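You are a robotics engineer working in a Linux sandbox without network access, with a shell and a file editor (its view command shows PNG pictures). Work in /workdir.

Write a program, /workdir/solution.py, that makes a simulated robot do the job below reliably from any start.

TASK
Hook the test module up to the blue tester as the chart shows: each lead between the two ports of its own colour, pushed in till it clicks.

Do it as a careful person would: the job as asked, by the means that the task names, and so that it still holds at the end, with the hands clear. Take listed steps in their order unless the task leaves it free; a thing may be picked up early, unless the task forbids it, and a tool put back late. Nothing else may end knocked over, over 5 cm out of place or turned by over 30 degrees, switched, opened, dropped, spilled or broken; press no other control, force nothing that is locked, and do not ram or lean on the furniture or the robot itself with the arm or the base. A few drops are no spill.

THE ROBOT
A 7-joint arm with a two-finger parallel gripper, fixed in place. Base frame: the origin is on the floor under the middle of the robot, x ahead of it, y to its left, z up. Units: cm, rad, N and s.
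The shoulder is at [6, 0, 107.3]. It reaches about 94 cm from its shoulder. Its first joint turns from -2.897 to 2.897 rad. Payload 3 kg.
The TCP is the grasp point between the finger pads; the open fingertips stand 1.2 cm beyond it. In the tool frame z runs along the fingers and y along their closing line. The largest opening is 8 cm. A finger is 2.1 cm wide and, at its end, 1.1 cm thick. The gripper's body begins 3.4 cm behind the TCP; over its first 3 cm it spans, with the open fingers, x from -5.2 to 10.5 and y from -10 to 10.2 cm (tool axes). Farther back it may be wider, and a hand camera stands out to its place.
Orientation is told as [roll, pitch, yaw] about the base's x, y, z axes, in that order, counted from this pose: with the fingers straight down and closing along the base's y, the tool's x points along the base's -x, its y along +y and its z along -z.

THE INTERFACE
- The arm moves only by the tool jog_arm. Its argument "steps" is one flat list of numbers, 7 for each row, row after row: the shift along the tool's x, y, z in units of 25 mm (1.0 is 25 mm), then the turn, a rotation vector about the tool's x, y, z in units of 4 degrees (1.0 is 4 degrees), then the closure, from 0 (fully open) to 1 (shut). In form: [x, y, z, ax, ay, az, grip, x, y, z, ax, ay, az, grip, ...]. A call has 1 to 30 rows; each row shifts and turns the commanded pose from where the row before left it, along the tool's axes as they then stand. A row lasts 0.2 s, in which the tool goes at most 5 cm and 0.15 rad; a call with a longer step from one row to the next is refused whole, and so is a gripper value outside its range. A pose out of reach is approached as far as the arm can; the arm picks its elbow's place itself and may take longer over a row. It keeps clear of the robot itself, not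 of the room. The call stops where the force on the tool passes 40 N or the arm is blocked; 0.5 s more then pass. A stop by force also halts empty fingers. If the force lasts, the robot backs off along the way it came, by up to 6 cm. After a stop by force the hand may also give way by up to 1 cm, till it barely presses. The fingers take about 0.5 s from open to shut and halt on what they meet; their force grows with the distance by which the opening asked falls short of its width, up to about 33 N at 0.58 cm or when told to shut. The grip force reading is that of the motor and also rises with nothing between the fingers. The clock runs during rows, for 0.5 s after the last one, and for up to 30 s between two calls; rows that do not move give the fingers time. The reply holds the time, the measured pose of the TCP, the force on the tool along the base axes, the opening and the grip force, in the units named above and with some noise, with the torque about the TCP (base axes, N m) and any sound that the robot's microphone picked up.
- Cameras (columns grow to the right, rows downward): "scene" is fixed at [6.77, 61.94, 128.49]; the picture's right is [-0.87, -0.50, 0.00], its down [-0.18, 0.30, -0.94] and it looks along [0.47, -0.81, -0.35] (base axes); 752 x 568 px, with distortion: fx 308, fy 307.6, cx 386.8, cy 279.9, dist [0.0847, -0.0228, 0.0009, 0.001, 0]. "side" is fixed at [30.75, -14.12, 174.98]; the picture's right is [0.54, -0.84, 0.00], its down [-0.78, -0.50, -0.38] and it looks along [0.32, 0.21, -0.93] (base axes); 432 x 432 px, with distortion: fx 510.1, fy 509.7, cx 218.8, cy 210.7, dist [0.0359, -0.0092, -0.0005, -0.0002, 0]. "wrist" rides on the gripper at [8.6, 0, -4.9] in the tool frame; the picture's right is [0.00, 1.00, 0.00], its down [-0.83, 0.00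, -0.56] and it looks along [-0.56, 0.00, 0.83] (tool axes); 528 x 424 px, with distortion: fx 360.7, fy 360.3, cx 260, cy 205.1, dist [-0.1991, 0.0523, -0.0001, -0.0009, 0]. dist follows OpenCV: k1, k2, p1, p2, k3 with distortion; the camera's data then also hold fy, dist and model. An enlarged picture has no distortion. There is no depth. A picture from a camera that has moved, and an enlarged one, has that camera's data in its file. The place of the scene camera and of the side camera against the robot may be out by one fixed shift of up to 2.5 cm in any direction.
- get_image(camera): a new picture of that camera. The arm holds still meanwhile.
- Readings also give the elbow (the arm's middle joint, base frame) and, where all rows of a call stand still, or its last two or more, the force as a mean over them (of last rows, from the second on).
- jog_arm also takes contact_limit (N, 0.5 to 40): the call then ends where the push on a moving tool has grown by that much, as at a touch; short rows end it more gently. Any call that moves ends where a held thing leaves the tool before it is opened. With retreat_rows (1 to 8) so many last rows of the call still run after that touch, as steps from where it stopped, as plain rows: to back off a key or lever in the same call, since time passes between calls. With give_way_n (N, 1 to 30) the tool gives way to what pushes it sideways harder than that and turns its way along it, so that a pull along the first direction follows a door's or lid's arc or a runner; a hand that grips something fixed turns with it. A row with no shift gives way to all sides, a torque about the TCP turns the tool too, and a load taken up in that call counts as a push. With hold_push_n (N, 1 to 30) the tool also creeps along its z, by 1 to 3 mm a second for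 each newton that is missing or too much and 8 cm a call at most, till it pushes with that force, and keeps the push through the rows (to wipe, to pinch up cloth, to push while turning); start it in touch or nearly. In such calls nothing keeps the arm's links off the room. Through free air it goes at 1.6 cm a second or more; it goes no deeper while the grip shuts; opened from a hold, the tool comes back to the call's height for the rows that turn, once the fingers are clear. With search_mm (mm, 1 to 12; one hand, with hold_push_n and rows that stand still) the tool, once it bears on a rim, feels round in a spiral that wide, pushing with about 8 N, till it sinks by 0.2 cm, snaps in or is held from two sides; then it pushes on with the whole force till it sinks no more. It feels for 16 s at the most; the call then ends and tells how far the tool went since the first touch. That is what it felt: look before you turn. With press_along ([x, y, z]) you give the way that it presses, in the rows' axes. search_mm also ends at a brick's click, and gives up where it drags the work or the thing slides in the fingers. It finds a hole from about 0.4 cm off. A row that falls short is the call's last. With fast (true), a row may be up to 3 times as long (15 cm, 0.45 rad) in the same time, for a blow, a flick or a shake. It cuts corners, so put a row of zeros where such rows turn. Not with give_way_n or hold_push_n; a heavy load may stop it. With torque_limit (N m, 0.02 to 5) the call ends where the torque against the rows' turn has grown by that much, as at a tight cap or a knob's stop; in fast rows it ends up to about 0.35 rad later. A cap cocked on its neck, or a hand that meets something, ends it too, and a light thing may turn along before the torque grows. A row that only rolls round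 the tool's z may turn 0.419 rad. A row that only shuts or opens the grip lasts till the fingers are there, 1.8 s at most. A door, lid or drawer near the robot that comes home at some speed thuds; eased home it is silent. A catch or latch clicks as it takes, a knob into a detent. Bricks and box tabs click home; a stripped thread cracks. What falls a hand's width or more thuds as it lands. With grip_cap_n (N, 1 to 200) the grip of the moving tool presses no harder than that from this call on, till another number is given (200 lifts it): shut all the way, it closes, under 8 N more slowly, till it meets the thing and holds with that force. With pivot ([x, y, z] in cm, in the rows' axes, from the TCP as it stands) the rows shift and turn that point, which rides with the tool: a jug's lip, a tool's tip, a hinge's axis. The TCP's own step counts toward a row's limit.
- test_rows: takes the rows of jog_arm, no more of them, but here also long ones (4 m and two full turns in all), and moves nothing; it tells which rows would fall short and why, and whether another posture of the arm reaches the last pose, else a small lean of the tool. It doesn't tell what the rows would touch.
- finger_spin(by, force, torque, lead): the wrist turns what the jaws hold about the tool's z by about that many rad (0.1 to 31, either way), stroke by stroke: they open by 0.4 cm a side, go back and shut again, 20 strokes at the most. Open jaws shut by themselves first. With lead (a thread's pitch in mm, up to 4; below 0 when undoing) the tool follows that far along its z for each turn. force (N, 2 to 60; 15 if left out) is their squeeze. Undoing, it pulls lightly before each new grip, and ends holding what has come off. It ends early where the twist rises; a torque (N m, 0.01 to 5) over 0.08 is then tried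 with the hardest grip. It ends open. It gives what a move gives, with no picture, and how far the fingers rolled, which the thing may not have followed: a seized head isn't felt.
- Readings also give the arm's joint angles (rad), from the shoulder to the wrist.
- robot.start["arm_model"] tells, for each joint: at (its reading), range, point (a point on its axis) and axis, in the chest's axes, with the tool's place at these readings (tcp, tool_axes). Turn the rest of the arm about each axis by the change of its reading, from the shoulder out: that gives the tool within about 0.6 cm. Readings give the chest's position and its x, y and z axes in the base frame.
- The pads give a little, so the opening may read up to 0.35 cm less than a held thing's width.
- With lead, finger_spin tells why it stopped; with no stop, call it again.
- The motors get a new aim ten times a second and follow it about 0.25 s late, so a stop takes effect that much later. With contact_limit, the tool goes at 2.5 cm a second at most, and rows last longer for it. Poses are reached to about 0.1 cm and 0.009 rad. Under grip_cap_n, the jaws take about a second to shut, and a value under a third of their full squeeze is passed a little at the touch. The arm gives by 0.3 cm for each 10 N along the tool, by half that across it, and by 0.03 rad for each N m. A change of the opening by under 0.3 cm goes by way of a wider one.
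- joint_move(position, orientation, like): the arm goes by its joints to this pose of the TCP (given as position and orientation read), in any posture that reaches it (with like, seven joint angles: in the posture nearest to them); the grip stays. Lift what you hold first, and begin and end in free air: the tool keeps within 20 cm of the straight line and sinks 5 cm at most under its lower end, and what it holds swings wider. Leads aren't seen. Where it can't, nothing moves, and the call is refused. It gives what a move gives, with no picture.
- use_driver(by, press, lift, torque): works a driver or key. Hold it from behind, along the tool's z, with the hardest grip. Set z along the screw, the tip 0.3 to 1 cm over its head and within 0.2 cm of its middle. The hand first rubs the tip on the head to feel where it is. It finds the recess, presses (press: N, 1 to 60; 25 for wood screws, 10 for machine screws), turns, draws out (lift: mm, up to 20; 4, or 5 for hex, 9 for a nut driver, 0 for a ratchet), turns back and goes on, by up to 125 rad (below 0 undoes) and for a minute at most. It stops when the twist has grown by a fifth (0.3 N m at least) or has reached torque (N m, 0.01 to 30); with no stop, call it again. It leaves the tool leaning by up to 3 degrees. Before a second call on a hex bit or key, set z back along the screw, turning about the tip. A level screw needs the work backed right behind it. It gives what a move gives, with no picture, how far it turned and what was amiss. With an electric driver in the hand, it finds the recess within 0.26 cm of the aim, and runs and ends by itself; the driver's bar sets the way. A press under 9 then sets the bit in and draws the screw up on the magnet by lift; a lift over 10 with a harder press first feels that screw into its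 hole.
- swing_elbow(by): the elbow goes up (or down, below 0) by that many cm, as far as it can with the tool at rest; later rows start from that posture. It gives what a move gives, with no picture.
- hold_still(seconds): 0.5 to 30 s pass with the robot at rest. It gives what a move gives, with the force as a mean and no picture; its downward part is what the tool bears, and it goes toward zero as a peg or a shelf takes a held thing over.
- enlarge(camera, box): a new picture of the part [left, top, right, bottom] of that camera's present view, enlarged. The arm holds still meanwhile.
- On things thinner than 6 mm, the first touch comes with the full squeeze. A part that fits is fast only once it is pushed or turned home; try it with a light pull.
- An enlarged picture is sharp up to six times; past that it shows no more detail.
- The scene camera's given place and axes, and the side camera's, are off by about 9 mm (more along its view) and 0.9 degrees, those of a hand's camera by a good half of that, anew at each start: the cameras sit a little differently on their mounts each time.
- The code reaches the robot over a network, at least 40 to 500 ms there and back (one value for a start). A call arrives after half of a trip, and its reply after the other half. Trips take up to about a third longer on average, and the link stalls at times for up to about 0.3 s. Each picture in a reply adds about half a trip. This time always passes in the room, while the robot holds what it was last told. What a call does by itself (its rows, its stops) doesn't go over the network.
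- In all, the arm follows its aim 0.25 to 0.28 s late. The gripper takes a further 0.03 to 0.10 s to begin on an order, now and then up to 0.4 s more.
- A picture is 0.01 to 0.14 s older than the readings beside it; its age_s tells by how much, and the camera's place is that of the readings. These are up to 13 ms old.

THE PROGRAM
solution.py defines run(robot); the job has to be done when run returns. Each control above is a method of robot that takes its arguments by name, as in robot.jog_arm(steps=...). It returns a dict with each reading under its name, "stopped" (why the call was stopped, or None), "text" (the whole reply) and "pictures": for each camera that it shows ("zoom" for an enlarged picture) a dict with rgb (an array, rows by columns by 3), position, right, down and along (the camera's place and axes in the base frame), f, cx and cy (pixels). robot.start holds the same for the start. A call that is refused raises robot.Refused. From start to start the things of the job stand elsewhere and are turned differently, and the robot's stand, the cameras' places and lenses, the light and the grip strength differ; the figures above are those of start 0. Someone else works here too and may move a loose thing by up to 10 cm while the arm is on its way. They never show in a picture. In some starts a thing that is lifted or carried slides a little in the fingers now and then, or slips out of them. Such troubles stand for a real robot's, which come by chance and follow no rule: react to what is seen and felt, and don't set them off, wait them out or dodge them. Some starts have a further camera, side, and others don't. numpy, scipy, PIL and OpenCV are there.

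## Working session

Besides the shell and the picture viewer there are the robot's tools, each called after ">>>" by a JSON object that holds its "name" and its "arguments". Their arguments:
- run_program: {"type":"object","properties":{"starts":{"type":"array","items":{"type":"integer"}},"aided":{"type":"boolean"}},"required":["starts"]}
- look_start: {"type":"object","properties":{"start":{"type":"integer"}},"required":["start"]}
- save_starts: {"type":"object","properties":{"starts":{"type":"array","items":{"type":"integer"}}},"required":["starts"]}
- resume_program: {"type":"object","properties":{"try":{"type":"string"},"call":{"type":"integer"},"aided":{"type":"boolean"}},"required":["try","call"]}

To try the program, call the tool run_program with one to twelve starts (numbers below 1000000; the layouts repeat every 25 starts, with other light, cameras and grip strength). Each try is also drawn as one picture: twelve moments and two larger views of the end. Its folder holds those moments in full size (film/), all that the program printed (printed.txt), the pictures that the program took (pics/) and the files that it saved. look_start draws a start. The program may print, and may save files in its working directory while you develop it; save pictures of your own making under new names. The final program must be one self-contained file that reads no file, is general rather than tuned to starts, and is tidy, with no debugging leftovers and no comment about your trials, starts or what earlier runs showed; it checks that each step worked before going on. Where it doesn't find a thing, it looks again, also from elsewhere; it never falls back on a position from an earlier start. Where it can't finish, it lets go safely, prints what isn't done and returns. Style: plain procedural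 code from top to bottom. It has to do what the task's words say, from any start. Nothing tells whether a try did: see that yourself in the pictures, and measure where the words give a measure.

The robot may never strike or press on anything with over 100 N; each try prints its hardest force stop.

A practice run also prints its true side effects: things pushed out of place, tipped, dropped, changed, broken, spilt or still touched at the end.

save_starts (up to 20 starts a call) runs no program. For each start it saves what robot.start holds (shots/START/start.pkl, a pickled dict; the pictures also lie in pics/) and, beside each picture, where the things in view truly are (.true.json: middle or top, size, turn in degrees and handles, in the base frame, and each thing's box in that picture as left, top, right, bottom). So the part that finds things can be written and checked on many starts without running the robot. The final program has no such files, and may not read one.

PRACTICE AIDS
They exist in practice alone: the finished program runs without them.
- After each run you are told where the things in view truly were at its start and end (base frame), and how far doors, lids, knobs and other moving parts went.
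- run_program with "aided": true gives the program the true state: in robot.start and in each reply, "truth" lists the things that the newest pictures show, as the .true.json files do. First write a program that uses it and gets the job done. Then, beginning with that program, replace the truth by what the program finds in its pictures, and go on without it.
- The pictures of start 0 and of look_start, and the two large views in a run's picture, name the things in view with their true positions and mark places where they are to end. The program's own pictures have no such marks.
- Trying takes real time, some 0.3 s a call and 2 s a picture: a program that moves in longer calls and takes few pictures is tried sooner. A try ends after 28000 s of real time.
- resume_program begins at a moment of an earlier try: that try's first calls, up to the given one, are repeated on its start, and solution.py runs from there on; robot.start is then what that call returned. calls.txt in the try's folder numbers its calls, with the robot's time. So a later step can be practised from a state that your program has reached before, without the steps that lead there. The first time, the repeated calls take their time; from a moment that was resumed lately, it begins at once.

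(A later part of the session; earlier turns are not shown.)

```bash
cd /workdir && ls && wc -l dev/*.py solution.py && ls runs | tail -15 && cat dev/p1.py
```

```text
dev
pics
runs
shots
solution.py
start0
    38 dev/base.py
    28 dev/dbg.py
    12 dev/maps.py
    11 dev/mont.py
   424 dev/p1.py
   319 dev/p2.py
   650 dev/p3.py
   549 dev/p3_old.py
    58 dev/p9.py
  1321 dev/solution_run010.py
    33 dev/util.py
  1479 solution.py
  4922 total
010_start24
010_start4
011_start18
012_start101
012_start102
012_start104
012_start106
012_start109
012_start110
012_start111
012_start113
012_start115
012_start116
012_start117
012_start119
"""Hook the test module up to the tester: each lead between the two ports of its own colour.

Lengths are in cm, forces in N. A heading is an angle about the vertical in degrees; a tilt is
how far the fingers point ahead of straight down, away from the wrist camera.
"""
import collections
import functools
import itertools
from types import SimpleNamespace

import cv2
import numpy as np
from scipy import ndimage
from scipy.optimize import least_squares
from scipy.spatial.transform import Rotation

UP = np.array([0.0, 0.0, 1.0])
FINGERS_DOWN = np.diag([-1.0, 1.0, -1.0])
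COLOURS = ("red", "black", "yellow", "blue")
BENCH_GREEN = np.array([112.0, 138.0, 114.0])

# The two boxes, measured from the middle of their row of ports; ports by their offset to the left.
BOX_KINDS = {
    "module": dict(width=31.0, depth=13.0, height=8.8,
                   ports=dict(red=10.5, black=3.5, yellow=-3.5, blue=-10.5)),
    "tester": dict(width=29.0, depth=15.0, height=13.0,
                   ports=dict(red=11.2, black=5.6, blue=0.0, yellow=-11.2)),
}
PORT_HEIGHT = 4.8
DISC_RADIUS = 1.5

# A plug is an eight-sided body with a pin in front and a black boot behind.
BODY_LENGTH = 3.4
BOOT_LENGTH = 1.1
BODY_RADIUS = dict(red=1.0, black=1.0, yellow=0.85, blue=0.85)
PIN_LENGTH = dict(red=1.5, black=1.5, yellow=0.9, blue=0.9)
LEAD_RADIUS = 0.28

# The gripper's body and camera, outlined by edges along the tool's y: (x, z, half length).
HAND_EDGES = ((-3.1, -3.4, 10.1), (0.0, -3.4, 10.1), (3.1, -3.4, 10.1), (0.0, -6.2, 11.0), (0.0, -9.0, 11.0),
              (-3.7, -3.7, 6.5), (-3.7, -5.3, 9.7), (-4.7, -5.0, 6.5), (-5.2, -5.0, 2.0), (-5.5, -6.4, 6.5),
              (-5.6, -9.0, 7.0), (-3.3, -9.0, 10.1), (3.7, -4.5, 5.0), (3.6, -5.9, 9.5), (3.8, -9.0, 9.5),
              (7.8, -4.0, 1.5), (9.6, -5.0, 1.5), (10.6, -6.4, 1.5), (10.9, -9.0, 1.5))

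# Inner ports come first, so that no lead hangs in front of a port that is still to be filled.
PORT_ORDER = (("module", "blue"), ("module", "yellow"), ("module", "black"), ("module", "red"),
              ("tester", "red"), ("tester", "black"), ("tester", "yellow"), ("tester", "blue"))

# The fingertips stay this far above the bench, so that a lead beside a plug is not pinched with it.
TIP_GAP = 0.45
MAP_CELL = 0.15
MOST_MOVES = 24


class GiveUp(Exception):
    """The job cannot be carried on."""


# ---------------------------------------------------------------- geometry

def ahead(heading):
    return np.array([np.cos(np.radians(heading)), np.sin(np.radians(heading)), 0.0])


def leftward(heading):
    return ahead(heading + 90.0)


def heading_of(vector):
    return float(np.degrees(np.arctan2(vector[1], vector[0])))


def wrap(angle):
    return (angle + 180.0) % 360.0 - 180.0


def frame(heading, rise=0.0):
    """Axes (ahead, left, up) of something with this heading whose nose is raised by `rise`."""
    (cos, level), (sin, steep) = np.cos(np.radians([heading, rise])), np.sin(np.radians([heading, rise]))
    return np.array([[cos * level, -sin, -cos * steep], [sin * level, cos, -sin * steep], [steep, 0.0, level]])


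def hand_axes(heading, tilt, lean=0.0):
    """Tool axes; `lean` raises the hand's left end."""
    cos, sin = np.cos(np.radians(lean)), np.sin(np.radians(lean))
    return frame(heading) @ np.array([[1, 0, 0], [0, cos, -sin], [0, sin, cos]]) @ frame(0.0, tilt) @ FINGERS_DOWN


# ---------------------------------------------------------------- the arm

def take_reading(job, reply):
    job.reply = reply
    job.tcp = np.array(reply["position"], float)
    job.axes = Rotation.from_euler("xyz", reply["orientation"]).as_matrix() @ FINGERS_DOWN
    job.joints = np.array(reply["joint angles"], float)
    job.snaps += sum(line.count("snap") + line.count("click")
                     for line in reply["text"].splitlines() if line.startswith("heard"))


def send_rows(job, rows, **options):
    """Run rows of jog_arm; returns False if they were stopped."""
    for first in range(0, len(rows), 30):
        steps = [float(value) for row in rows[first:first + 30] for value in row]
        take_reading(job, job.robot.jog_arm(steps=steps, **options))
        if job.reply["stopped"]:
            if 'contact_limit' not in options: print('  STOP', job.reply['stopped'][:150], job.tcp, job.joints)  # DBG
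            job.aim = (job.tcp, job.axes)
            return False
    return True


def follow(job, poses, step=4.0, **options):
    """Move in straight lines through (position, axes) poses; returns whether the last was reached."""
    rows = []
    for position, axes in poses:
        shift = position - job.aim[0]
        turn = Rotation.from_matrix(job.aim[1].T @ axes).as_rotvec()
        count = int(max(np.linalg.norm(shift) / step, np.linalg.norm(turn) / 0.12)) + 1
        for row in range(count):
            now = job.aim[1] @ Rotation.from_rotvec(turn * row / count).as_matrix()
            rows.append([*(now.T @ shift / count / 2.5), *(np.degrees(turn) / count / 4.0), job.grip])
        job.aim = (np.array(position, float), axes)
    if not send_rows(job, rows, **options):
        return False
    turn_left = Rotation.from_matrix(job.axes.T @ job.aim[1]).magnitude()
    if np.linalg.norm(job.aim[0] - job.tcp) > 1.2 or turn_left > 0.06:
        print('  SHORT', (job.aim[0]-job.tcp).round(1), round(turn_left,2), job.joints)  # DBG
        job.aim = (job.tcp, job.axes)
        return False
    return True


def go(job, position, axes, step=4.0, **options):
    return follow(job, [(position, axes)], step, **options)


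def trim(job, position, axes, tolerance=0.06):
    """Take out the small error that is left between the measured pose and the wanted one."""
    for _ in range(3):
        turn_left = Rotation.from_matrix(job.axes.T @ axes).magnitude()
        if np.linalg.norm(position - job.tcp) < tolerance and turn_left < 0.012:
            return
        share = 0.75
        turn = Rotation.from_matrix(job.axes.T @ axes).as_rotvec()
        job.aim = (position - share * (position - job.tcp),
                   axes @ Rotation.from_rotvec(-share * turn).as_matrix())
        go(job, position, axes)


def set_opening(job, width):
    job.grip = float(np.clip(1.0 - width / 8.0, 0.0, 1.0))
    send_rows(job, [[0, 0, 0, 0, 0, 0, job.grip]])


def arm_pose(job, joints):
    """TCP, tool axes and Jacobian that the arm's model gives for these joint angles."""
    model = job.robot.start["arm_model"]
    turn, shift, axes, points = np.eye(3), np.zeros(3), [], []
    for angle, rest, point, axis in zip(joints, model["at"], model["point"], model["axis"]):
        axes.append(turn @ axis)
        points.append(turn @ point + shift)
        joint = cv2.Rodrigues(np.array(axis) * (angle - rest))[0]
        shift = shift + turn @ (point - joint @ point)
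        turn = turn @ joint
    tcp = turn @ model["tcp"] + shift
    jacobian = np.vstack([np.cross(axes, tcp - np.array(points)).T, 30.0 * np.array(axes).T])
    return tcp + job.robot.start["chest position"], turn @ np.array(model["tool_axes"]).T, jacobian


def posture_for(job, position, axes):
    """Joint angles with the elbow up that reach the pose with some room to spare, or None."""
    low, high = (np.array(job.robot.start["arm_model"]["range"]) + [0.1, -0.1]).T
    high[1], low[2], high[2], low[3] = 1.35, -1.3, 1.3, 0.62
    bearing = heading_of(position - [6.0, 0.0, 0.0])
    wrist = np.radians(wrap(bearing - heading_of(axes[:, 1]) + 135.0) - 45.0)
    joints = np.array([np.radians(bearing), 0.6, 0.0, 1.9, 0.0, 0.6, wrist])
    for _ in range(25):
        joints = np.clip(joints, low, high)
        tcp, tool, jacobian = arm_pose(job, joints)
        error = np.r_[position - tcp, 30.0 * cv2.Rodrigues(axes @ tool.T)[0].ravel()]
        if np.linalg.norm(error) < 0.1:
            return joints
        freedom = np.array([1.0, 1.0, 0.3, 1.0, 1.0, 1.0, 1.0])
        for _ in range(2):
            free = jacobian * freedom
            change = freedom * (free.T @ np.linalg.solve(free @ free.T + 0.5 * np.eye(6), error))
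            freedom[((joints <= low) & (change < 0)) | ((joints >= high) & (change > 0))] = 0.0
        joints = joints + change * min(1.0, 0.4 / (np.abs(change).max() + 1e-9))
    return None


def travel(job, position, axes):
    """Go to a pose high over the bench and leave the arm in its plain elbow-up posture."""
    joints = posture_for(job, position, axes)
    if joints is None:
        return False
    orientation = Rotation.from_matrix(axes @ FINGERS_DOWN).as_euler("xyz")
    try:
        take_reading(job, job.robot.joint_move(position=position.tolist(), orientation=orientation.tolist(),
                                               like=joints.tolist()))
    except job.robot.Refused:
        return go(job, position, axes)
    job.aim = (job.tcp, job.axes)
    if job.reply['stopped']: print('  TRAVEL STOP', job.reply['stopped'][:150], job.tcp, position.round(1))  # DBG
    return not job.reply["stopped"]


# ---------------------------------------------------------------- the wrist camera

def photograph(job):
    """A wrist picture, white-balanced on the green bench, with a map for each lead colour."""
    take_reading(job, job.robot.hold_still(seconds=0.6))
    view = develop(job.robot.get_image(camera="wrist")["pictures"]["wrist"])
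    view.tcp, view.tool, view.opening = job.tcp, job.axes, job.reply["opening"]
    return view


def develop(picture):
    rgb = cv2.GaussianBlur(picture["rgb"].astype(np.float32), (0, 0), 0.6)
    r, g, b = rgb.transpose(2, 0, 1)
    green = (g > 1.07 * r) & (g > 1.05 * b) & (b > 0.55 * g) & (r > 0.55 * g) & (g > 40)
    if green.mean() > 0.08:
        rgb = rgb * (BENCH_GREEN / np.median(rgb[green], axis=0)).astype(np.float32)
    r, g, b = rgb.transpose(2, 0, 1)
    total = r + g + b + 6.0
    greenness = (g - (r + b) / 2) / total
    chroma = (rgb.max(2) - rgb.min(2)) / total
    maps = dict(red=ramp((r - g) / total, 0.12, 0.32),
                yellow=ramp((np.minimum(r, g) - b) / total, 0.10, 0.22) * ramp((r - g) / total, 0.24, 0.16),
                blue=ramp((b - np.maximum(r, g)) / total, 0.03, 0.15),
                black=(ramp(greenness * total, 14, 7) * ramp(greenness, 0.068, 0.05)
                       * ramp(total, 470, 400) * ramp(chroma, 0.19, 0.13)))
    bench = ramp(greenness, 0.025, 0.05) * ramp(chroma, 0.2, 0.15) * (g > r) * (g > b)
    lens = np.array([[picture["f"], 0, picture["cx"]], [0, picture["fy"], picture["cy"]], [0, 0, 1.0]])
    return SimpleNamespace(rgb=rgb, maps=maps, bench=bench, lens=lens, dist=np.array(picture["dist"], float),
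                           place=np.array(picture["position"], float),
                           axes=np.stack([picture["right"], picture["down"], picture["along"]], axis=1))


def ramp(values, zero_at, one_at):
    return np.clip((values - zero_at) / (one_at - zero_at), 0.0, 1.0)


def camera_pose(view, mount):
    """Place and axes of the camera, corrected by how it really sits on its mount."""
    return view.place + view.axes @ mount[:3], view.axes @ cv2.Rodrigues(mount[3:6])[0]


def project(view, mount, points):
    place, axes = camera_pose(view, mount)
    local = (points - place) @ axes
    flat = local[..., :2] / np.maximum(local[..., 2:], 0.5)
    x, y = flat[..., 0], flat[..., 1]
    k1, k2, p1, p2, k3 = view.dist
    r2 = np.minimum(x * x + y * y, 2.0)
    radial = 1 + r2 * (k1 + r2 * (k2 + r2 * k3))
    column = x * radial + 2 * p1 * x * y + p2 * (r2 + 2 * x * x)
    row = y * radial + 2 * p2 * x * y + p1 * (r2 + 2 * y * y)
    return np.stack([column, row], axis=-1) * np.diag(view.lens)[:2] + view.lens[:2, 2]


def sight_lines(view, mount, pixels):
    place, axes = camera_pose(view, mount)
    flat = cv2.undistortPoints(np.array(pixels, float).reshape(-1, 1, 2), view.lens, view.dist)[:, 0]
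    return place, np.c_[flat, np.ones(len(flat))] @ axes.T


def look_at(job, target, heading, tilt, distance, mover=go):
    """Put the target in the middle of the picture from this distance and photograph it."""
    axes = hand_axes(heading, tilt)
    position = target - axes @ (job.camera_place + distance * job.camera_along)
    if posture_for(job, position, axes) is None or not mover(job, position, axes):
        return None
    return photograph(job)


# ---------------------------------------------------------------- finding the boxes

def find_discs(view):
    """The coloured rings round the ports, as (colour, middle pixel, long axis in pixels)."""
    discs = []
    rows, columns = view.bench.shape
    for colour in ("red", "yellow", "blue"):
        mask = view.maps[colour] > 0.5
        for outline in cv2.findContours(mask.astype(np.uint8), cv2.RETR_LIST, cv2.CHAIN_APPROX_NONE)[0]:
            moments = cv2.moments(outline)
            left, top, width, height = cv2.boundingRect(outline)
            is_hole = cv2.contourArea(outline, oriented=True) > 0
            if is_hole or moments["m00"] < 45 or min(left, top, columns - left - width, rows - top - height) < 2:
                continue
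            short, long = sorted(cv2.fitEllipse(outline)[1])
            misfit = abs(moments["m00"] / (np.pi / 4 * short * long) - 1)
            solidity = moments["m00"] / cv2.contourArea(cv2.convexHull(outline))
            if short < 0.35 * long or misfit > 0.04 or solidity < 1 - 1.1 / np.sqrt(moments["m00"]):
                continue
            middle = np.array([moments["m10"], moments["m01"]]) / moments["m00"]
            brightness = view.rgb[top:top + height, left:left + width].max(2)
            inner = view.rgb[round(middle[1]), round(middle[0])].max()
            if inner < 0.85 * np.median(brightness[mask[top:top + height, left:left + width]]):
                discs.append((colour, middle, long + 1.0))
    return discs


def port_place(box, colour):
    return box.middle + BOX_KINDS[box.kind]["ports"][colour] * leftward(box.heading)


def find_box(view, mount, kind):
    """A box from one picture: three rings on a level line with the spacing of its ports."""
    discs = find_discs(view)
    colours = ("red", "yellow", "blue")
    offsets = np.array([BOX_KINDS[kind]["ports"][colour] for colour in colours])
    best, best_misfit = None, 0.45
    for trio in itertools.product(*[[disc for disc in discs if disc[0] == colour] for colour in colours]):
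        place, lines = sight_lines(view, mount, [disc[1] for disc in trio])
        if lines[:, 2].max() > -0.1:
            continue
        unit_drop = lines / -lines[:, 2:]
        slope, middle = np.polyfit(offsets, unit_drop, 1)
        drop = 1 / np.linalg.norm(slope)
        misfit = drop * np.abs(unit_drop - middle - np.outer(offsets, slope)).max()
        radii = np.array([disc[2] for disc in trio]) * drop / -lines[:, 2] / view.lens[0, 0] / 2
        heading = heading_of(slope) - 90.0
        if misfit < best_misfit and abs(radii.mean() / DISC_RADIUS - 1) < 0.15 and middle @ ahead(heading) > 0:
            best = SimpleNamespace(kind=kind, middle=place + drop * middle, heading=heading)
            best_misfit = misfit
    return best


def disc_middle(view, mount, box, colour):
    """Where the middle of the area of a port's ring should lie in the picture."""
    turn = np.linspace(0, 2 * np.pi, 12, endpoint=False)[:, None]
    rim = port_place(box, colour) + DISC_RADIUS * (np.cos(turn) * leftward(box.heading) + np.sin(turn) * UP)
    pixels = project(view, mount, rim)
    following = np.roll(pixels, 1, axis=0)
    areas = pixels[:, 0] * following[:, 1] - pixels[:, 1] * following[:, 0]
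    return areas @ (pixels + following) / (3 * areas.sum())


def match_discs(job, view, reach):
    """Pair the rings in a picture with the ports that lie within `reach` of them."""
    matches = []
    for colour, middle, size in find_discs(view):
        for box in job.boxes.values():
            if np.linalg.norm(disc_middle(view, job.mount, box, colour) - middle) < size * reach / (2 * DISC_RADIUS):
                matches.append((view, box.kind, colour, middle))
    return matches


def adjust(job, matches):
    """Fit the camera's mount and the boxes to the rings seen; returns the error left, in pixels."""
    kinds = list(job.boxes)

    def unpack(values):
        return {kind: SimpleNamespace(kind=kind, middle=part[:3], heading=part[3])
                for kind, part in zip(kinds, values[6:].reshape(-1, 4))}

    def errors(values):
        boxes = unpack(values)
        pixels = [disc_middle(view, values[:6], boxes[kind], colour) - middle for view, kind, colour, middle in matches]
        return np.r_[np.ravel(pixels), 0.3 * values[:3], 15.0 * values[3:6], 0.01 * (values[6:] - first[6:])]

    first = np.concatenate([job.mount] + [np.r_[box.middle, box.heading] for box in job.boxes.values()])
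    fit = least_squares(errors, first, loss="soft_l1", f_scale=0.4, x_scale="jac")
    job.mount, job.boxes = fit.x[:6], unpack(fit.x)
    return float(np.median(np.linalg.norm(fit.fun[:2 * len(matches)].reshape(-1, 2), axis=1)))


def search_boxes(job):
    """Look round from above until both boxes have been seen."""
    bearing = heading_of(job.tcp - [6.0, 0.0, 0.0])
    shoulder = np.array([6.0, 0.0, job.tcp[2]])
    for radius, rise, tilt in ((38.0, 0.0, 8.0), (46.0, -3.0, 16.0), (32.0, 8.0, 4.0)):
        for swing in (0, 25, -25, 50, -50, 80, -80):
            heading = bearing + swing
            if job.boxes and swing:
                known = next(iter(job.boxes.values()))
                other = known.middle + leftward(known.heading) * (30.0 if known.kind == "tester" else -30.0)
                heading = heading_of(other - shoulder) + 0.2 * swing
            if not travel(job, shoulder + radius * ahead(heading) + rise * UP, hand_axes(heading, tilt)):
                continue
            view = photograph(job)
            for kind in BOX_KINDS:
                box = job.boxes.get(kind) or find_box(view, job.mount, kind)
                if box:
                    job.boxes[kind] = box
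            if len(job.boxes) == 2:
                return
    raise GiveUp("the module and the tester were not both found")


def set_station(job):
    """The bench's height, and the place and heading of the two boxes taken together."""
    job.centre = np.mean([box.middle for box in job.boxes.values()], axis=0) - PORT_HEIGHT * UP
    job.heading = heading_of(sum(ahead(box.heading) for box in job.boxes.values()))
    job.bench = job.centre[2]


def measure_boxes(job):
    """Photograph both rows of ports from several sides to fix them and the camera's mount."""
    matches = []
    rounds = (((0, 5, 36.0), (35, 18, 27.0), (-35, 18, 27.0), (0, 28, 22.0)),
              ((20, 0, 32.0), (-20, 25, 25.0)))
    for stations in rounds:
        for kind in BOX_KINDS:
            for swing, tilt, distance in stations:
                box = job.boxes[kind]
                view = look_at(job, box.middle + 2.0 * UP, box.heading + swing, tilt, distance,
                               travel if tilt < 10 else go)
                if view is None:
                    continue
                if not any(match[1] == kind for match in matches):
                    job.boxes[kind] = find_box(view, job.mount, kind) or box
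                matches += match_discs(job, view, 3.0)
                error = adjust(job, matches) if matches else np.inf
            go(job, job.tcp + 10.0 * UP, job.axes)
        counts = [sum(match[1] == kind for match in matches) for kind in BOX_KINDS]
        print('DBG calib', counts, round(error, 3), [(b.middle.round(2), round(b.heading, 2)) for b in job.boxes.values()])  # DBG
        if min(counts) >= 7 and error < 0.6:
            set_station(job)
            return
    raise GiveUp("the ports could not be measured")
```

```bash
cd /workdir && cat dev/p2.py
```

```text
# ---------------------------------------------------------------- finding the plugs

def sample(image, pixels):
    """Values of an image at fractional (column, row) places; 0 outside it."""
    return ndimage.map_coordinates(image, [pixels[..., 1], pixels[..., 0]], order=1, mode="constant")


def make_plug(colour, middle, heading, rise=0.0, in_port=False):
    return SimpleNamespace(colour=colour, middle=np.array(middle, float), heading=heading, rise=rise,
                           in_port=in_port, seen=True, covered=False)


def plug_points(plug, points):
    return plug.middle + np.array(points, float) @ frame(plug.heading, plug.rise).T


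def seated_plug(job, kind, colour):
    box = job.boxes[kind]
    return make_plug(colour, port_place(box, colour) - BODY_LENGTH / 2 * ahead(box.heading), box.heading, in_port=True)


def ports_in_use(job, colour):
    return [port_place(box, colour) for box in job.boxes.values() if (box.kind, colour) in job.seated]


def plug_block(plug):
    """A plug with its pin and boot as a block: (middle, axes, low corner, high corner)."""
    radius = BODY_RADIUS[plug.colour]
    tail = BOOT_LENGTH + 0.7 * plug.in_port
    return (plug.middle, frame(plug.heading), np.array([-BODY_LENGTH / 2 - tail, -radius, -radius]),
            np.array([BODY_LENGTH / 2 + PIN_LENGTH[plug.colour], radius, radius]))


def body_and_pin(plug):
    """A loose plug as two blocks; its boot gives way and is left out."""
    middle, axes, low, high = plug_block(plug)
    return [(middle, axes, low + [0.8, 0.0, 0.0], np.r_[BODY_LENGTH / 2, high[1:]]),
            (middle, axes, np.array([0.0, -0.45, -0.3]), np.array([high[0], 0.45, 0.3]))]


def box_block(box):
    size = BOX_KINDS[box.kind]
    return (box.middle, frame(box.heading), np.array([0.0, -size["width"] / 2, -PORT_HEIGHT]),
            np.array([size["depth"], size["width"] / 2, size["height"] - PORT_HEIGHT]))


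def fixed_blocks(job):
    """The boxes and the plugs that sit in them."""
    return [box_block(box) for box in job.boxes.values()] + [plug_block(seated_plug(job, *port)) for port in job.seated]


def body_corners(colour):
    turn = np.radians(np.arange(22.5, 360, 45))
    radius = BODY_RADIUS[colour] / np.cos(np.radians(22.5))
    half = BODY_LENGTH / 2
    rings = ((-half, 0.76), (-half + 0.3, 1.0), (half - 0.1, 1.0), (half, 0.92))
    return np.array([[x, radius * scale * np.cos(a), radius * scale * np.sin(a)] for x, scale in rings for a in turn])


def outline_edges(job, view, plug, reach):
    """Points on the outline of a plug's body, each with its outward normal in the picture and
    the pixel within `reach` where its colour ends; also the share of points that found one."""
    corners = body_corners(plug.colour)
    pixels = project(view, job.mount, plug_points(plug, corners))
    hull = cv2.convexHull(pixels.astype(np.float32), returnPoints=False)[:, 0]
    scale = view.lens[0, 0] / np.linalg.norm(plug.middle - view.place)
    points, normals = [], []
    for a, b in zip(hull, np.roll(hull, -1)):
        edge = pixels[b] - pixels[a]
        normal = np.array([edge[1], -edge[0]]) / (np.linalg.norm(edge) + 1e-9)
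        normal *= np.sign(normal @ (pixels[a] - pixels.mean(0)))
        count = int(np.linalg.norm(edge) / scale / 0.2 + 0.5)
        for share in (np.arange(count) + 0.5) / max(count, 1):
            points.append(corners[a] + share * (corners[b] - corners[a]))
            normals.append(normal)
    if not points:
        return np.zeros((0, 3)), np.zeros((0, 2)), np.zeros((0, 2)), 0.0
    points, normals = np.array(points), np.array(normals)
    spots = project(view, job.mount, plug_points(plug, points))
    tail = project(view, job.mount, plug_points(plug, [[-BODY_LENGTH / 2 - x, 0, 0] for x in (0.1, 0.5, 1.0, 1.6)]))
    open_side = np.linalg.norm(spots[:, None] - tail, axis=2).min(1) > 0.68 * scale
    if plug.in_port:
        open_side &= points[:, 0] < 0.7
    points, normals, spots = points[open_side], normals[open_side], spots[open_side]
    offsets = np.linspace(-1, 1, 25) * max(reach * scale, 2.0)
    profile = sample(view.maps[plug.colour], spots[:, None] + offsets[:, None] * normals[:, None]) - 0.5
    falls = (profile[:, :-1] > 0) & (profile[:, 1:] <= 0)
    nearest = np.where(falls, np.abs(offsets[:-1] + offsets[1:]), np.inf).argmin(1)
    each = np.arange(len(spots))
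    inner, outer = profile[each, nearest], profile[each, nearest + 1]
    depth = offsets[nearest] + (offsets[1] - offsets[0]) * inner / np.maximum(inner - outer, 1e-6)
    edges = spots + depth[:, None] * normals
    rows, columns = view.bench.shape
    found = falls.any(1) & (edges > 1.5).all(1) & (edges < [columns - 2.5, rows - 2.5]).all(1)
    share = np.sum(found & (np.abs(depth) < 0.1 * scale + 0.7)) / max(len(spots), 1)
    return points[found], normals[found], edges[found], share


def fit_plug(job, views, guess, slack=(5.0, 5.0, 0.02, 90.0, 0.3)):
    """Fit a plug's body to its outline in the pictures.

    `slack` says how far it may well be from the guess: ahead, left, up, in heading and in rise.
    The result's quality is the share of its outline that lies on an edge, in the worst picture.
    """
    axes = frame(guess.heading)

    def moved(values):
        return make_plug(guess.colour, guess.middle + axes @ values[:3], guess.heading + values[3],
                         guess.rise + values[4], guess.in_port)

    def errors(values):
        plug = moved(values)
        parts = [values / slack]
        for view, (points, normals, edges, _) in zip(views, found):
            gap = np.sum((project(view, job.mount, plug_points(plug, points)) - edges) * normals, axis=1)
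            gap *= np.linalg.norm(guess.middle - view.place) / view.lens[0, 0] / 0.08
            parts.append(0.5 * gap / (1 + gap * gap) ** 0.3)
        return np.concatenate(parts)

    values = np.zeros(5)
    for reach in (0.8, 0.6, 0.4, 0.25):
        found = [outline_edges(job, view, moved(values), reach) for view in views]
        values = least_squares(errors, values, x_scale=[0.1, 0.1, 0.1, 3, 3], max_nfev=6).x
    plug = moved(values)
    plug.quality = min(outline_edges(job, view, plug, 0.25)[3] for view in views)
    return plug


def tail_evidence(job, view, plug):
    """How much the picture shows a boot and a lead behind this plug rather than in front of it."""
    evidence = 0.0
    for way in (-1, 1):
        def seen(image, distances, height):
            points = [[way * (BODY_LENGTH / 2 + x), y, height] for x in distances for y in (-0.2, 0.0, 0.2)]
            return sample(image, project(view, job.mount, plug_points(plug, points))).reshape(-1, 3)
        evidence -= way * (seen(view.maps["black"], (0.5, 0.7, 0.9), 0.35).mean()
                           + seen(view.maps[plug.colour], (1.5, 1.9, 2.3), 0.0).max(1).mean())
    return evidence


def open_bench(job, view):
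    """Mask of the pixels that show the bench top or something loose on it."""
    outlines = cv2.findContours(cv2.erode((view.bench > 0.5).astype(np.uint8), np.ones((5, 5), np.uint8)),
                                cv2.RETR_EXTERNAL, cv2.CHAIN_APPROX_SIMPLE)[0]
    outlines = [outline for outline in outlines if cv2.contourArea(outline) > 600]
    mask = np.zeros(view.bench.shape, np.uint8)
    if outlines:
        cv2.fillConvexPoly(mask, cv2.convexHull(np.vstack(outlines)), 1)
    rows, columns = np.mgrid[0:mask.shape[0]:2, 0:mask.shape[1]:2]
    place, lines = sight_lines(view, job.mount, np.c_[columns.ravel(), rows.ravel()])
    hidden = lines[:, 2] > -0.1
    for middle, axes, low, high in fixed_blocks(job):
        start, way = (place - middle) @ axes, lines @ axes + 1e-9
        first, second = (low - 0.2 - start) / way, (high + 0.2 - start) / way
        enter, leave = np.minimum(first, second).max(1), np.maximum(first, second).min(1)
        hidden |= (enter < leave) & (leave > 0)
    hidden = cv2.resize(hidden.reshape(rows.shape).astype(np.uint8), mask.shape[::-1], interpolation=cv2.INTER_NEAREST)
    for side in (-1, 1):
        finger = [[x, side * (view.opening / 2 + y), z] for x in (-1.4, 1.4) for y, z in ((-0.3, 1.5), (1.5, 1.5), (-0.3, -3.4), (3.0, -3.4))]
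        pixels = project(view, job.mount, view.tcp + np.array(finger) @ view.tool.T)
        cv2.fillConvexPoly(mask, cv2.convexHull(pixels.astype(np.int32)), 0)
    return mask * (1 - hidden)


def map_points(job, height):
    """The cells of the bench map, which lies in front of the boxes, as places in the room."""
    forward, left = np.meshgrid(np.arange(-48, 16, MAP_CELL), np.arange(-66, 66, MAP_CELL), indexing="ij")
    return job.centre + forward[..., None] * ahead(job.heading) + left[..., None] * leftward(job.heading) + height * UP


def map_cells(job, points):
    local = (np.array(points) - job.centre) @ frame(job.heading)
    return np.stack([local[..., 1] + 66, local[..., 0] + 48], axis=-1) / MAP_CELL


def on_map(job, image, points):
    return sample(image, map_cells(job, points))


def flatten(job, view, height):
    """The picture's colour maps, and how well each cell is seen, laid on a level plane."""
    points = map_points(job, height)
    pixels = project(view, job.mount, points).astype(np.float32)
    layers = {name: cv2.remap(image.astype(np.float32) * view.usable, pixels, None, cv2.INTER_LINEAR)
              for name, image in {**view.leads, "bench": view.bench, "seen": view.usable}.items()}
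    offset = points - view.place
    distance = np.linalg.norm(offset, axis=2)
    layers["seen"] = (layers["seen"] > 0.99) * (offset @ view.axes[:, 2] > 0.6 * distance) / distance
    return layers


def is_covered(job, view, plug):
    """Whether a lead of another colour lies across the plug's body or pin."""
    radius = BODY_RADIUS[plug.colour]
    top = [[x, y, radius] for x in np.arange(-1.3, 1.4, 0.2) for y in (-0.3, 0.0, 0.3)]
    pixels = project(view, job.mount, plug_points(plug, top))
    own = sample(view.maps[plug.colour], pixels)
    other = np.max([sample(view.maps[colour], pixels) for colour in COLOURS if colour != plug.colour], axis=0)
    return bool(np.sum((own < 0.4) & (other > 0.6)) >= 4)


def find_plugs(job, view, colours):
    """The loose plugs of these colours that one picture shows."""
    layers = flatten(job, view, 1.0)
    points = map_points(job, 1.0)
    plugs = []
    for colour in colours:
        solid = ((layers[colour] > 0.5) & (layers["seen"] > 0)).astype(np.uint8)
        bridged = cv2.morphologyEx(solid, cv2.MORPH_CLOSE, cv2.getStructuringElement(cv2.MORPH_ELLIPSE, (9, 9)))
        solid |= bridged & (layers["bench"] < 0.5)
        thickness = cv2.distanceTransform(solid, cv2.DIST_L2, 5) * MAP_CELL
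        cores, count = ndimage.label(thickness > 0.62 * BODY_RADIUS[colour] + 0.05)
        for core in range(1, count + 1):
            cells = points[cores == core]
            if not 12 <= len(cells) <= 600:
                continue
            middle = cells.mean(0)
            middle[2] = job.bench + BODY_RADIUS[colour]
            longest = heading_of(np.linalg.svd(cells - cells.mean(0), full_matrices=False)[2][0])
            fits = []
            for turns in ((0, 180), (45, 90, 135, 225, 270, 315)):
                if not any(fit.quality > 0.7 for fit in fits):
                    fits += [fit_plug(job, [view], make_plug(colour, middle, longest + turn)) for turn in turns]
            for fit in fits:
                fit.tail = tail_evidence(job, view, fit)
            plug = max(fits, key=lambda fit: fit.quality + 0.25 * fit.tail)
            if plug.quality > 0.5 and plug.tail > 0:
                plug.score = plug.quality + 0.25 * plug.tail - 0.005 * np.linalg.norm(plug.middle - view.place)
                plug.covered = is_covered(job, view, plug)
                plugs.append(plug)
    return plugs


def map_hanging_leads(job, views, colour):
    """Map of where a lead may hang in the air on its way down from a port."""
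    ground = map_points(job, 0.0)[::2, ::2]
    hanging = np.zeros(ground.shape[:2], np.float32)
    ports = ports_in_use(job, colour)
    if ports:
        distance = np.min([np.linalg.norm((ground - port)[..., :2], axis=2) for port in ports], axis=0)
        for height in np.arange(1.0, 5.3, 0.5):
            near = (distance < 27.0 - 3.2 * height) & (distance > 12.0 - 3.0 * height)
            shown, denied = 0.0, 0.0
            for view in views:
                pixels = project(view, job.mount, ground[near] + height * UP)
                usable = sample(view.usable, pixels)
                shown = np.maximum(shown, usable * sample(view.leads[colour], pixels))
                denied = np.maximum(denied, usable * sample(view.bare, pixels))
            hanging[near] = np.maximum(hanging[near], shown * (1 - denied))
    hanging = cv2.morphologyEx(hanging, cv2.MORPH_CLOSE, np.ones((3, 3)))
    return cv2.resize(hanging, job.map["seen"].shape[::-1])


def read_bench(job, views):
    """Merge pictures into maps of the leads and a list of the loose plugs; returns whether all were found."""
    wanted = {colour: sum((kind, colour) not in job.seated for kind in BOX_KINDS) for colour in COLOURS}
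    for view in views:
        if not hasattr(view, "plugs"):
            view.usable = open_bench(job, view).astype(np.float32)
            view.leads = {**view.maps, "black": cv2.morphologyEx(view.maps["black"], cv2.MORPH_OPEN, np.ones((3, 3)))}
            view.bare = cv2.erode(view.bench.astype(np.float32), np.ones((3, 3)))
            view.flat = flatten(job, view, 0.3)
            view.plugs = find_plugs(job, view, [colour for colour in COLOURS if wanted[colour]])
    nearest = np.argmax([view.flat["seen"] for view in views], axis=0)
    job.map = {name: np.choose(nearest, [view.flat[name] for view in views]) for name in views[0].flat}
    hanging = {colour: map_hanging_leads(job, views, colour) for colour in COLOURS}
    job.others_lying, job.others_hanging = ({colour: np.max([maps[other] for other in COLOURS if other != colour], axis=0)
                                             for colour in COLOURS} for maps in (job.map, hanging))
    top = np.zeros(job.map["seen"].shape, np.uint8)
    cv2.fillConvexPoly(top, cv2.convexHull(cv2.findNonZero((job.map["seen"] > 0).astype(np.uint8))), 1)
    job.inland = cv2.distanceTransform(top, cv2.DIST_L2, 5) * MAP_CELL
    job.plugs = []
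    for plug in sorted((plug for view in views for plug in view.plugs), key=lambda plug: -plug.score):
        same = [other for other in job.plugs if other.colour == plug.colour]
        if len(same) < wanted[plug.colour] and all(np.linalg.norm(other.middle - plug.middle) > 2.0 for other in same):
            job.plugs.append(plug)
    return len(job.plugs) == sum(wanted.values())


def trace_lead(job, plug, length=45):
    """Places one cm apart along the lead, from a plug's boot on, each with the lead's heading there."""
    place = plug.middle - (BODY_LENGTH / 2 + BOOT_LENGTH) * ahead(plug.heading)
    heading = plug.heading + 180.0
    image = cv2.GaussianBlur(job.map[plug.colour], (0, 0), 1.0)
    turns = np.arange(-36.0, 37.0, 3.0)
    path, lost = [(place, heading)], 0
    while len(path) < length and lost < 6:
        ways = np.array([ahead(heading + turn) for turn in turns])
        along = on_map(job, image, place + ways[:, None] * np.array([0.7, 1.0, 1.4, 1.9, 2.5])[:, None])
        scores = along.mean(1) - 0.003 * np.abs(turns)
        best = scores.argmax()
        lost = lost + 1 if scores[best] < 0.25 else 0
        place, heading = place + ways[best], heading + turns[best]
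        path.append((place, heading))
    return path[:len(path) - lost]




def guess_plug(job, colour):
    """A stand-in for a plug that is out of sight, put where its lead was seen last, or None."""
    lead = cv2.dilate(job.map[colour], np.ones((3, 3)))[::3, ::3] > 0.5
    pieces, count = ndimage.label(cv2.dilate(lead.astype(np.uint8), np.ones((7, 7))))
    if not count:
        return None
    near = pieces == np.bincount(pieces[lead]).argmax()
    lead &= near
    points = map_points(job, BODY_RADIUS[colour])[::3, ::3]
    other_ends = [plug.middle for plug in job.plugs if plug.colour == colour] + ports_in_use(job, colour)
    distance = np.where(lead, np.linalg.norm(points - (other_ends + [job.centre])[0], axis=2), np.inf)
    reached, steps = distance == distance.min(), np.zeros(lead.shape)
    for _ in range(300):
        steps += ~reached
        reached = ndimage.binary_dilation(reached, mask=near)
    end, before = (points[lead & (steps >= steps[lead].max() - span)].mean(0) for span in (2, 14))
    heading = heading_of(end - before)
    plug = make_plug(colour, end - BODY_LENGTH / 2 * ahead(heading), heading)
    plug.seen = False
    return plug
```

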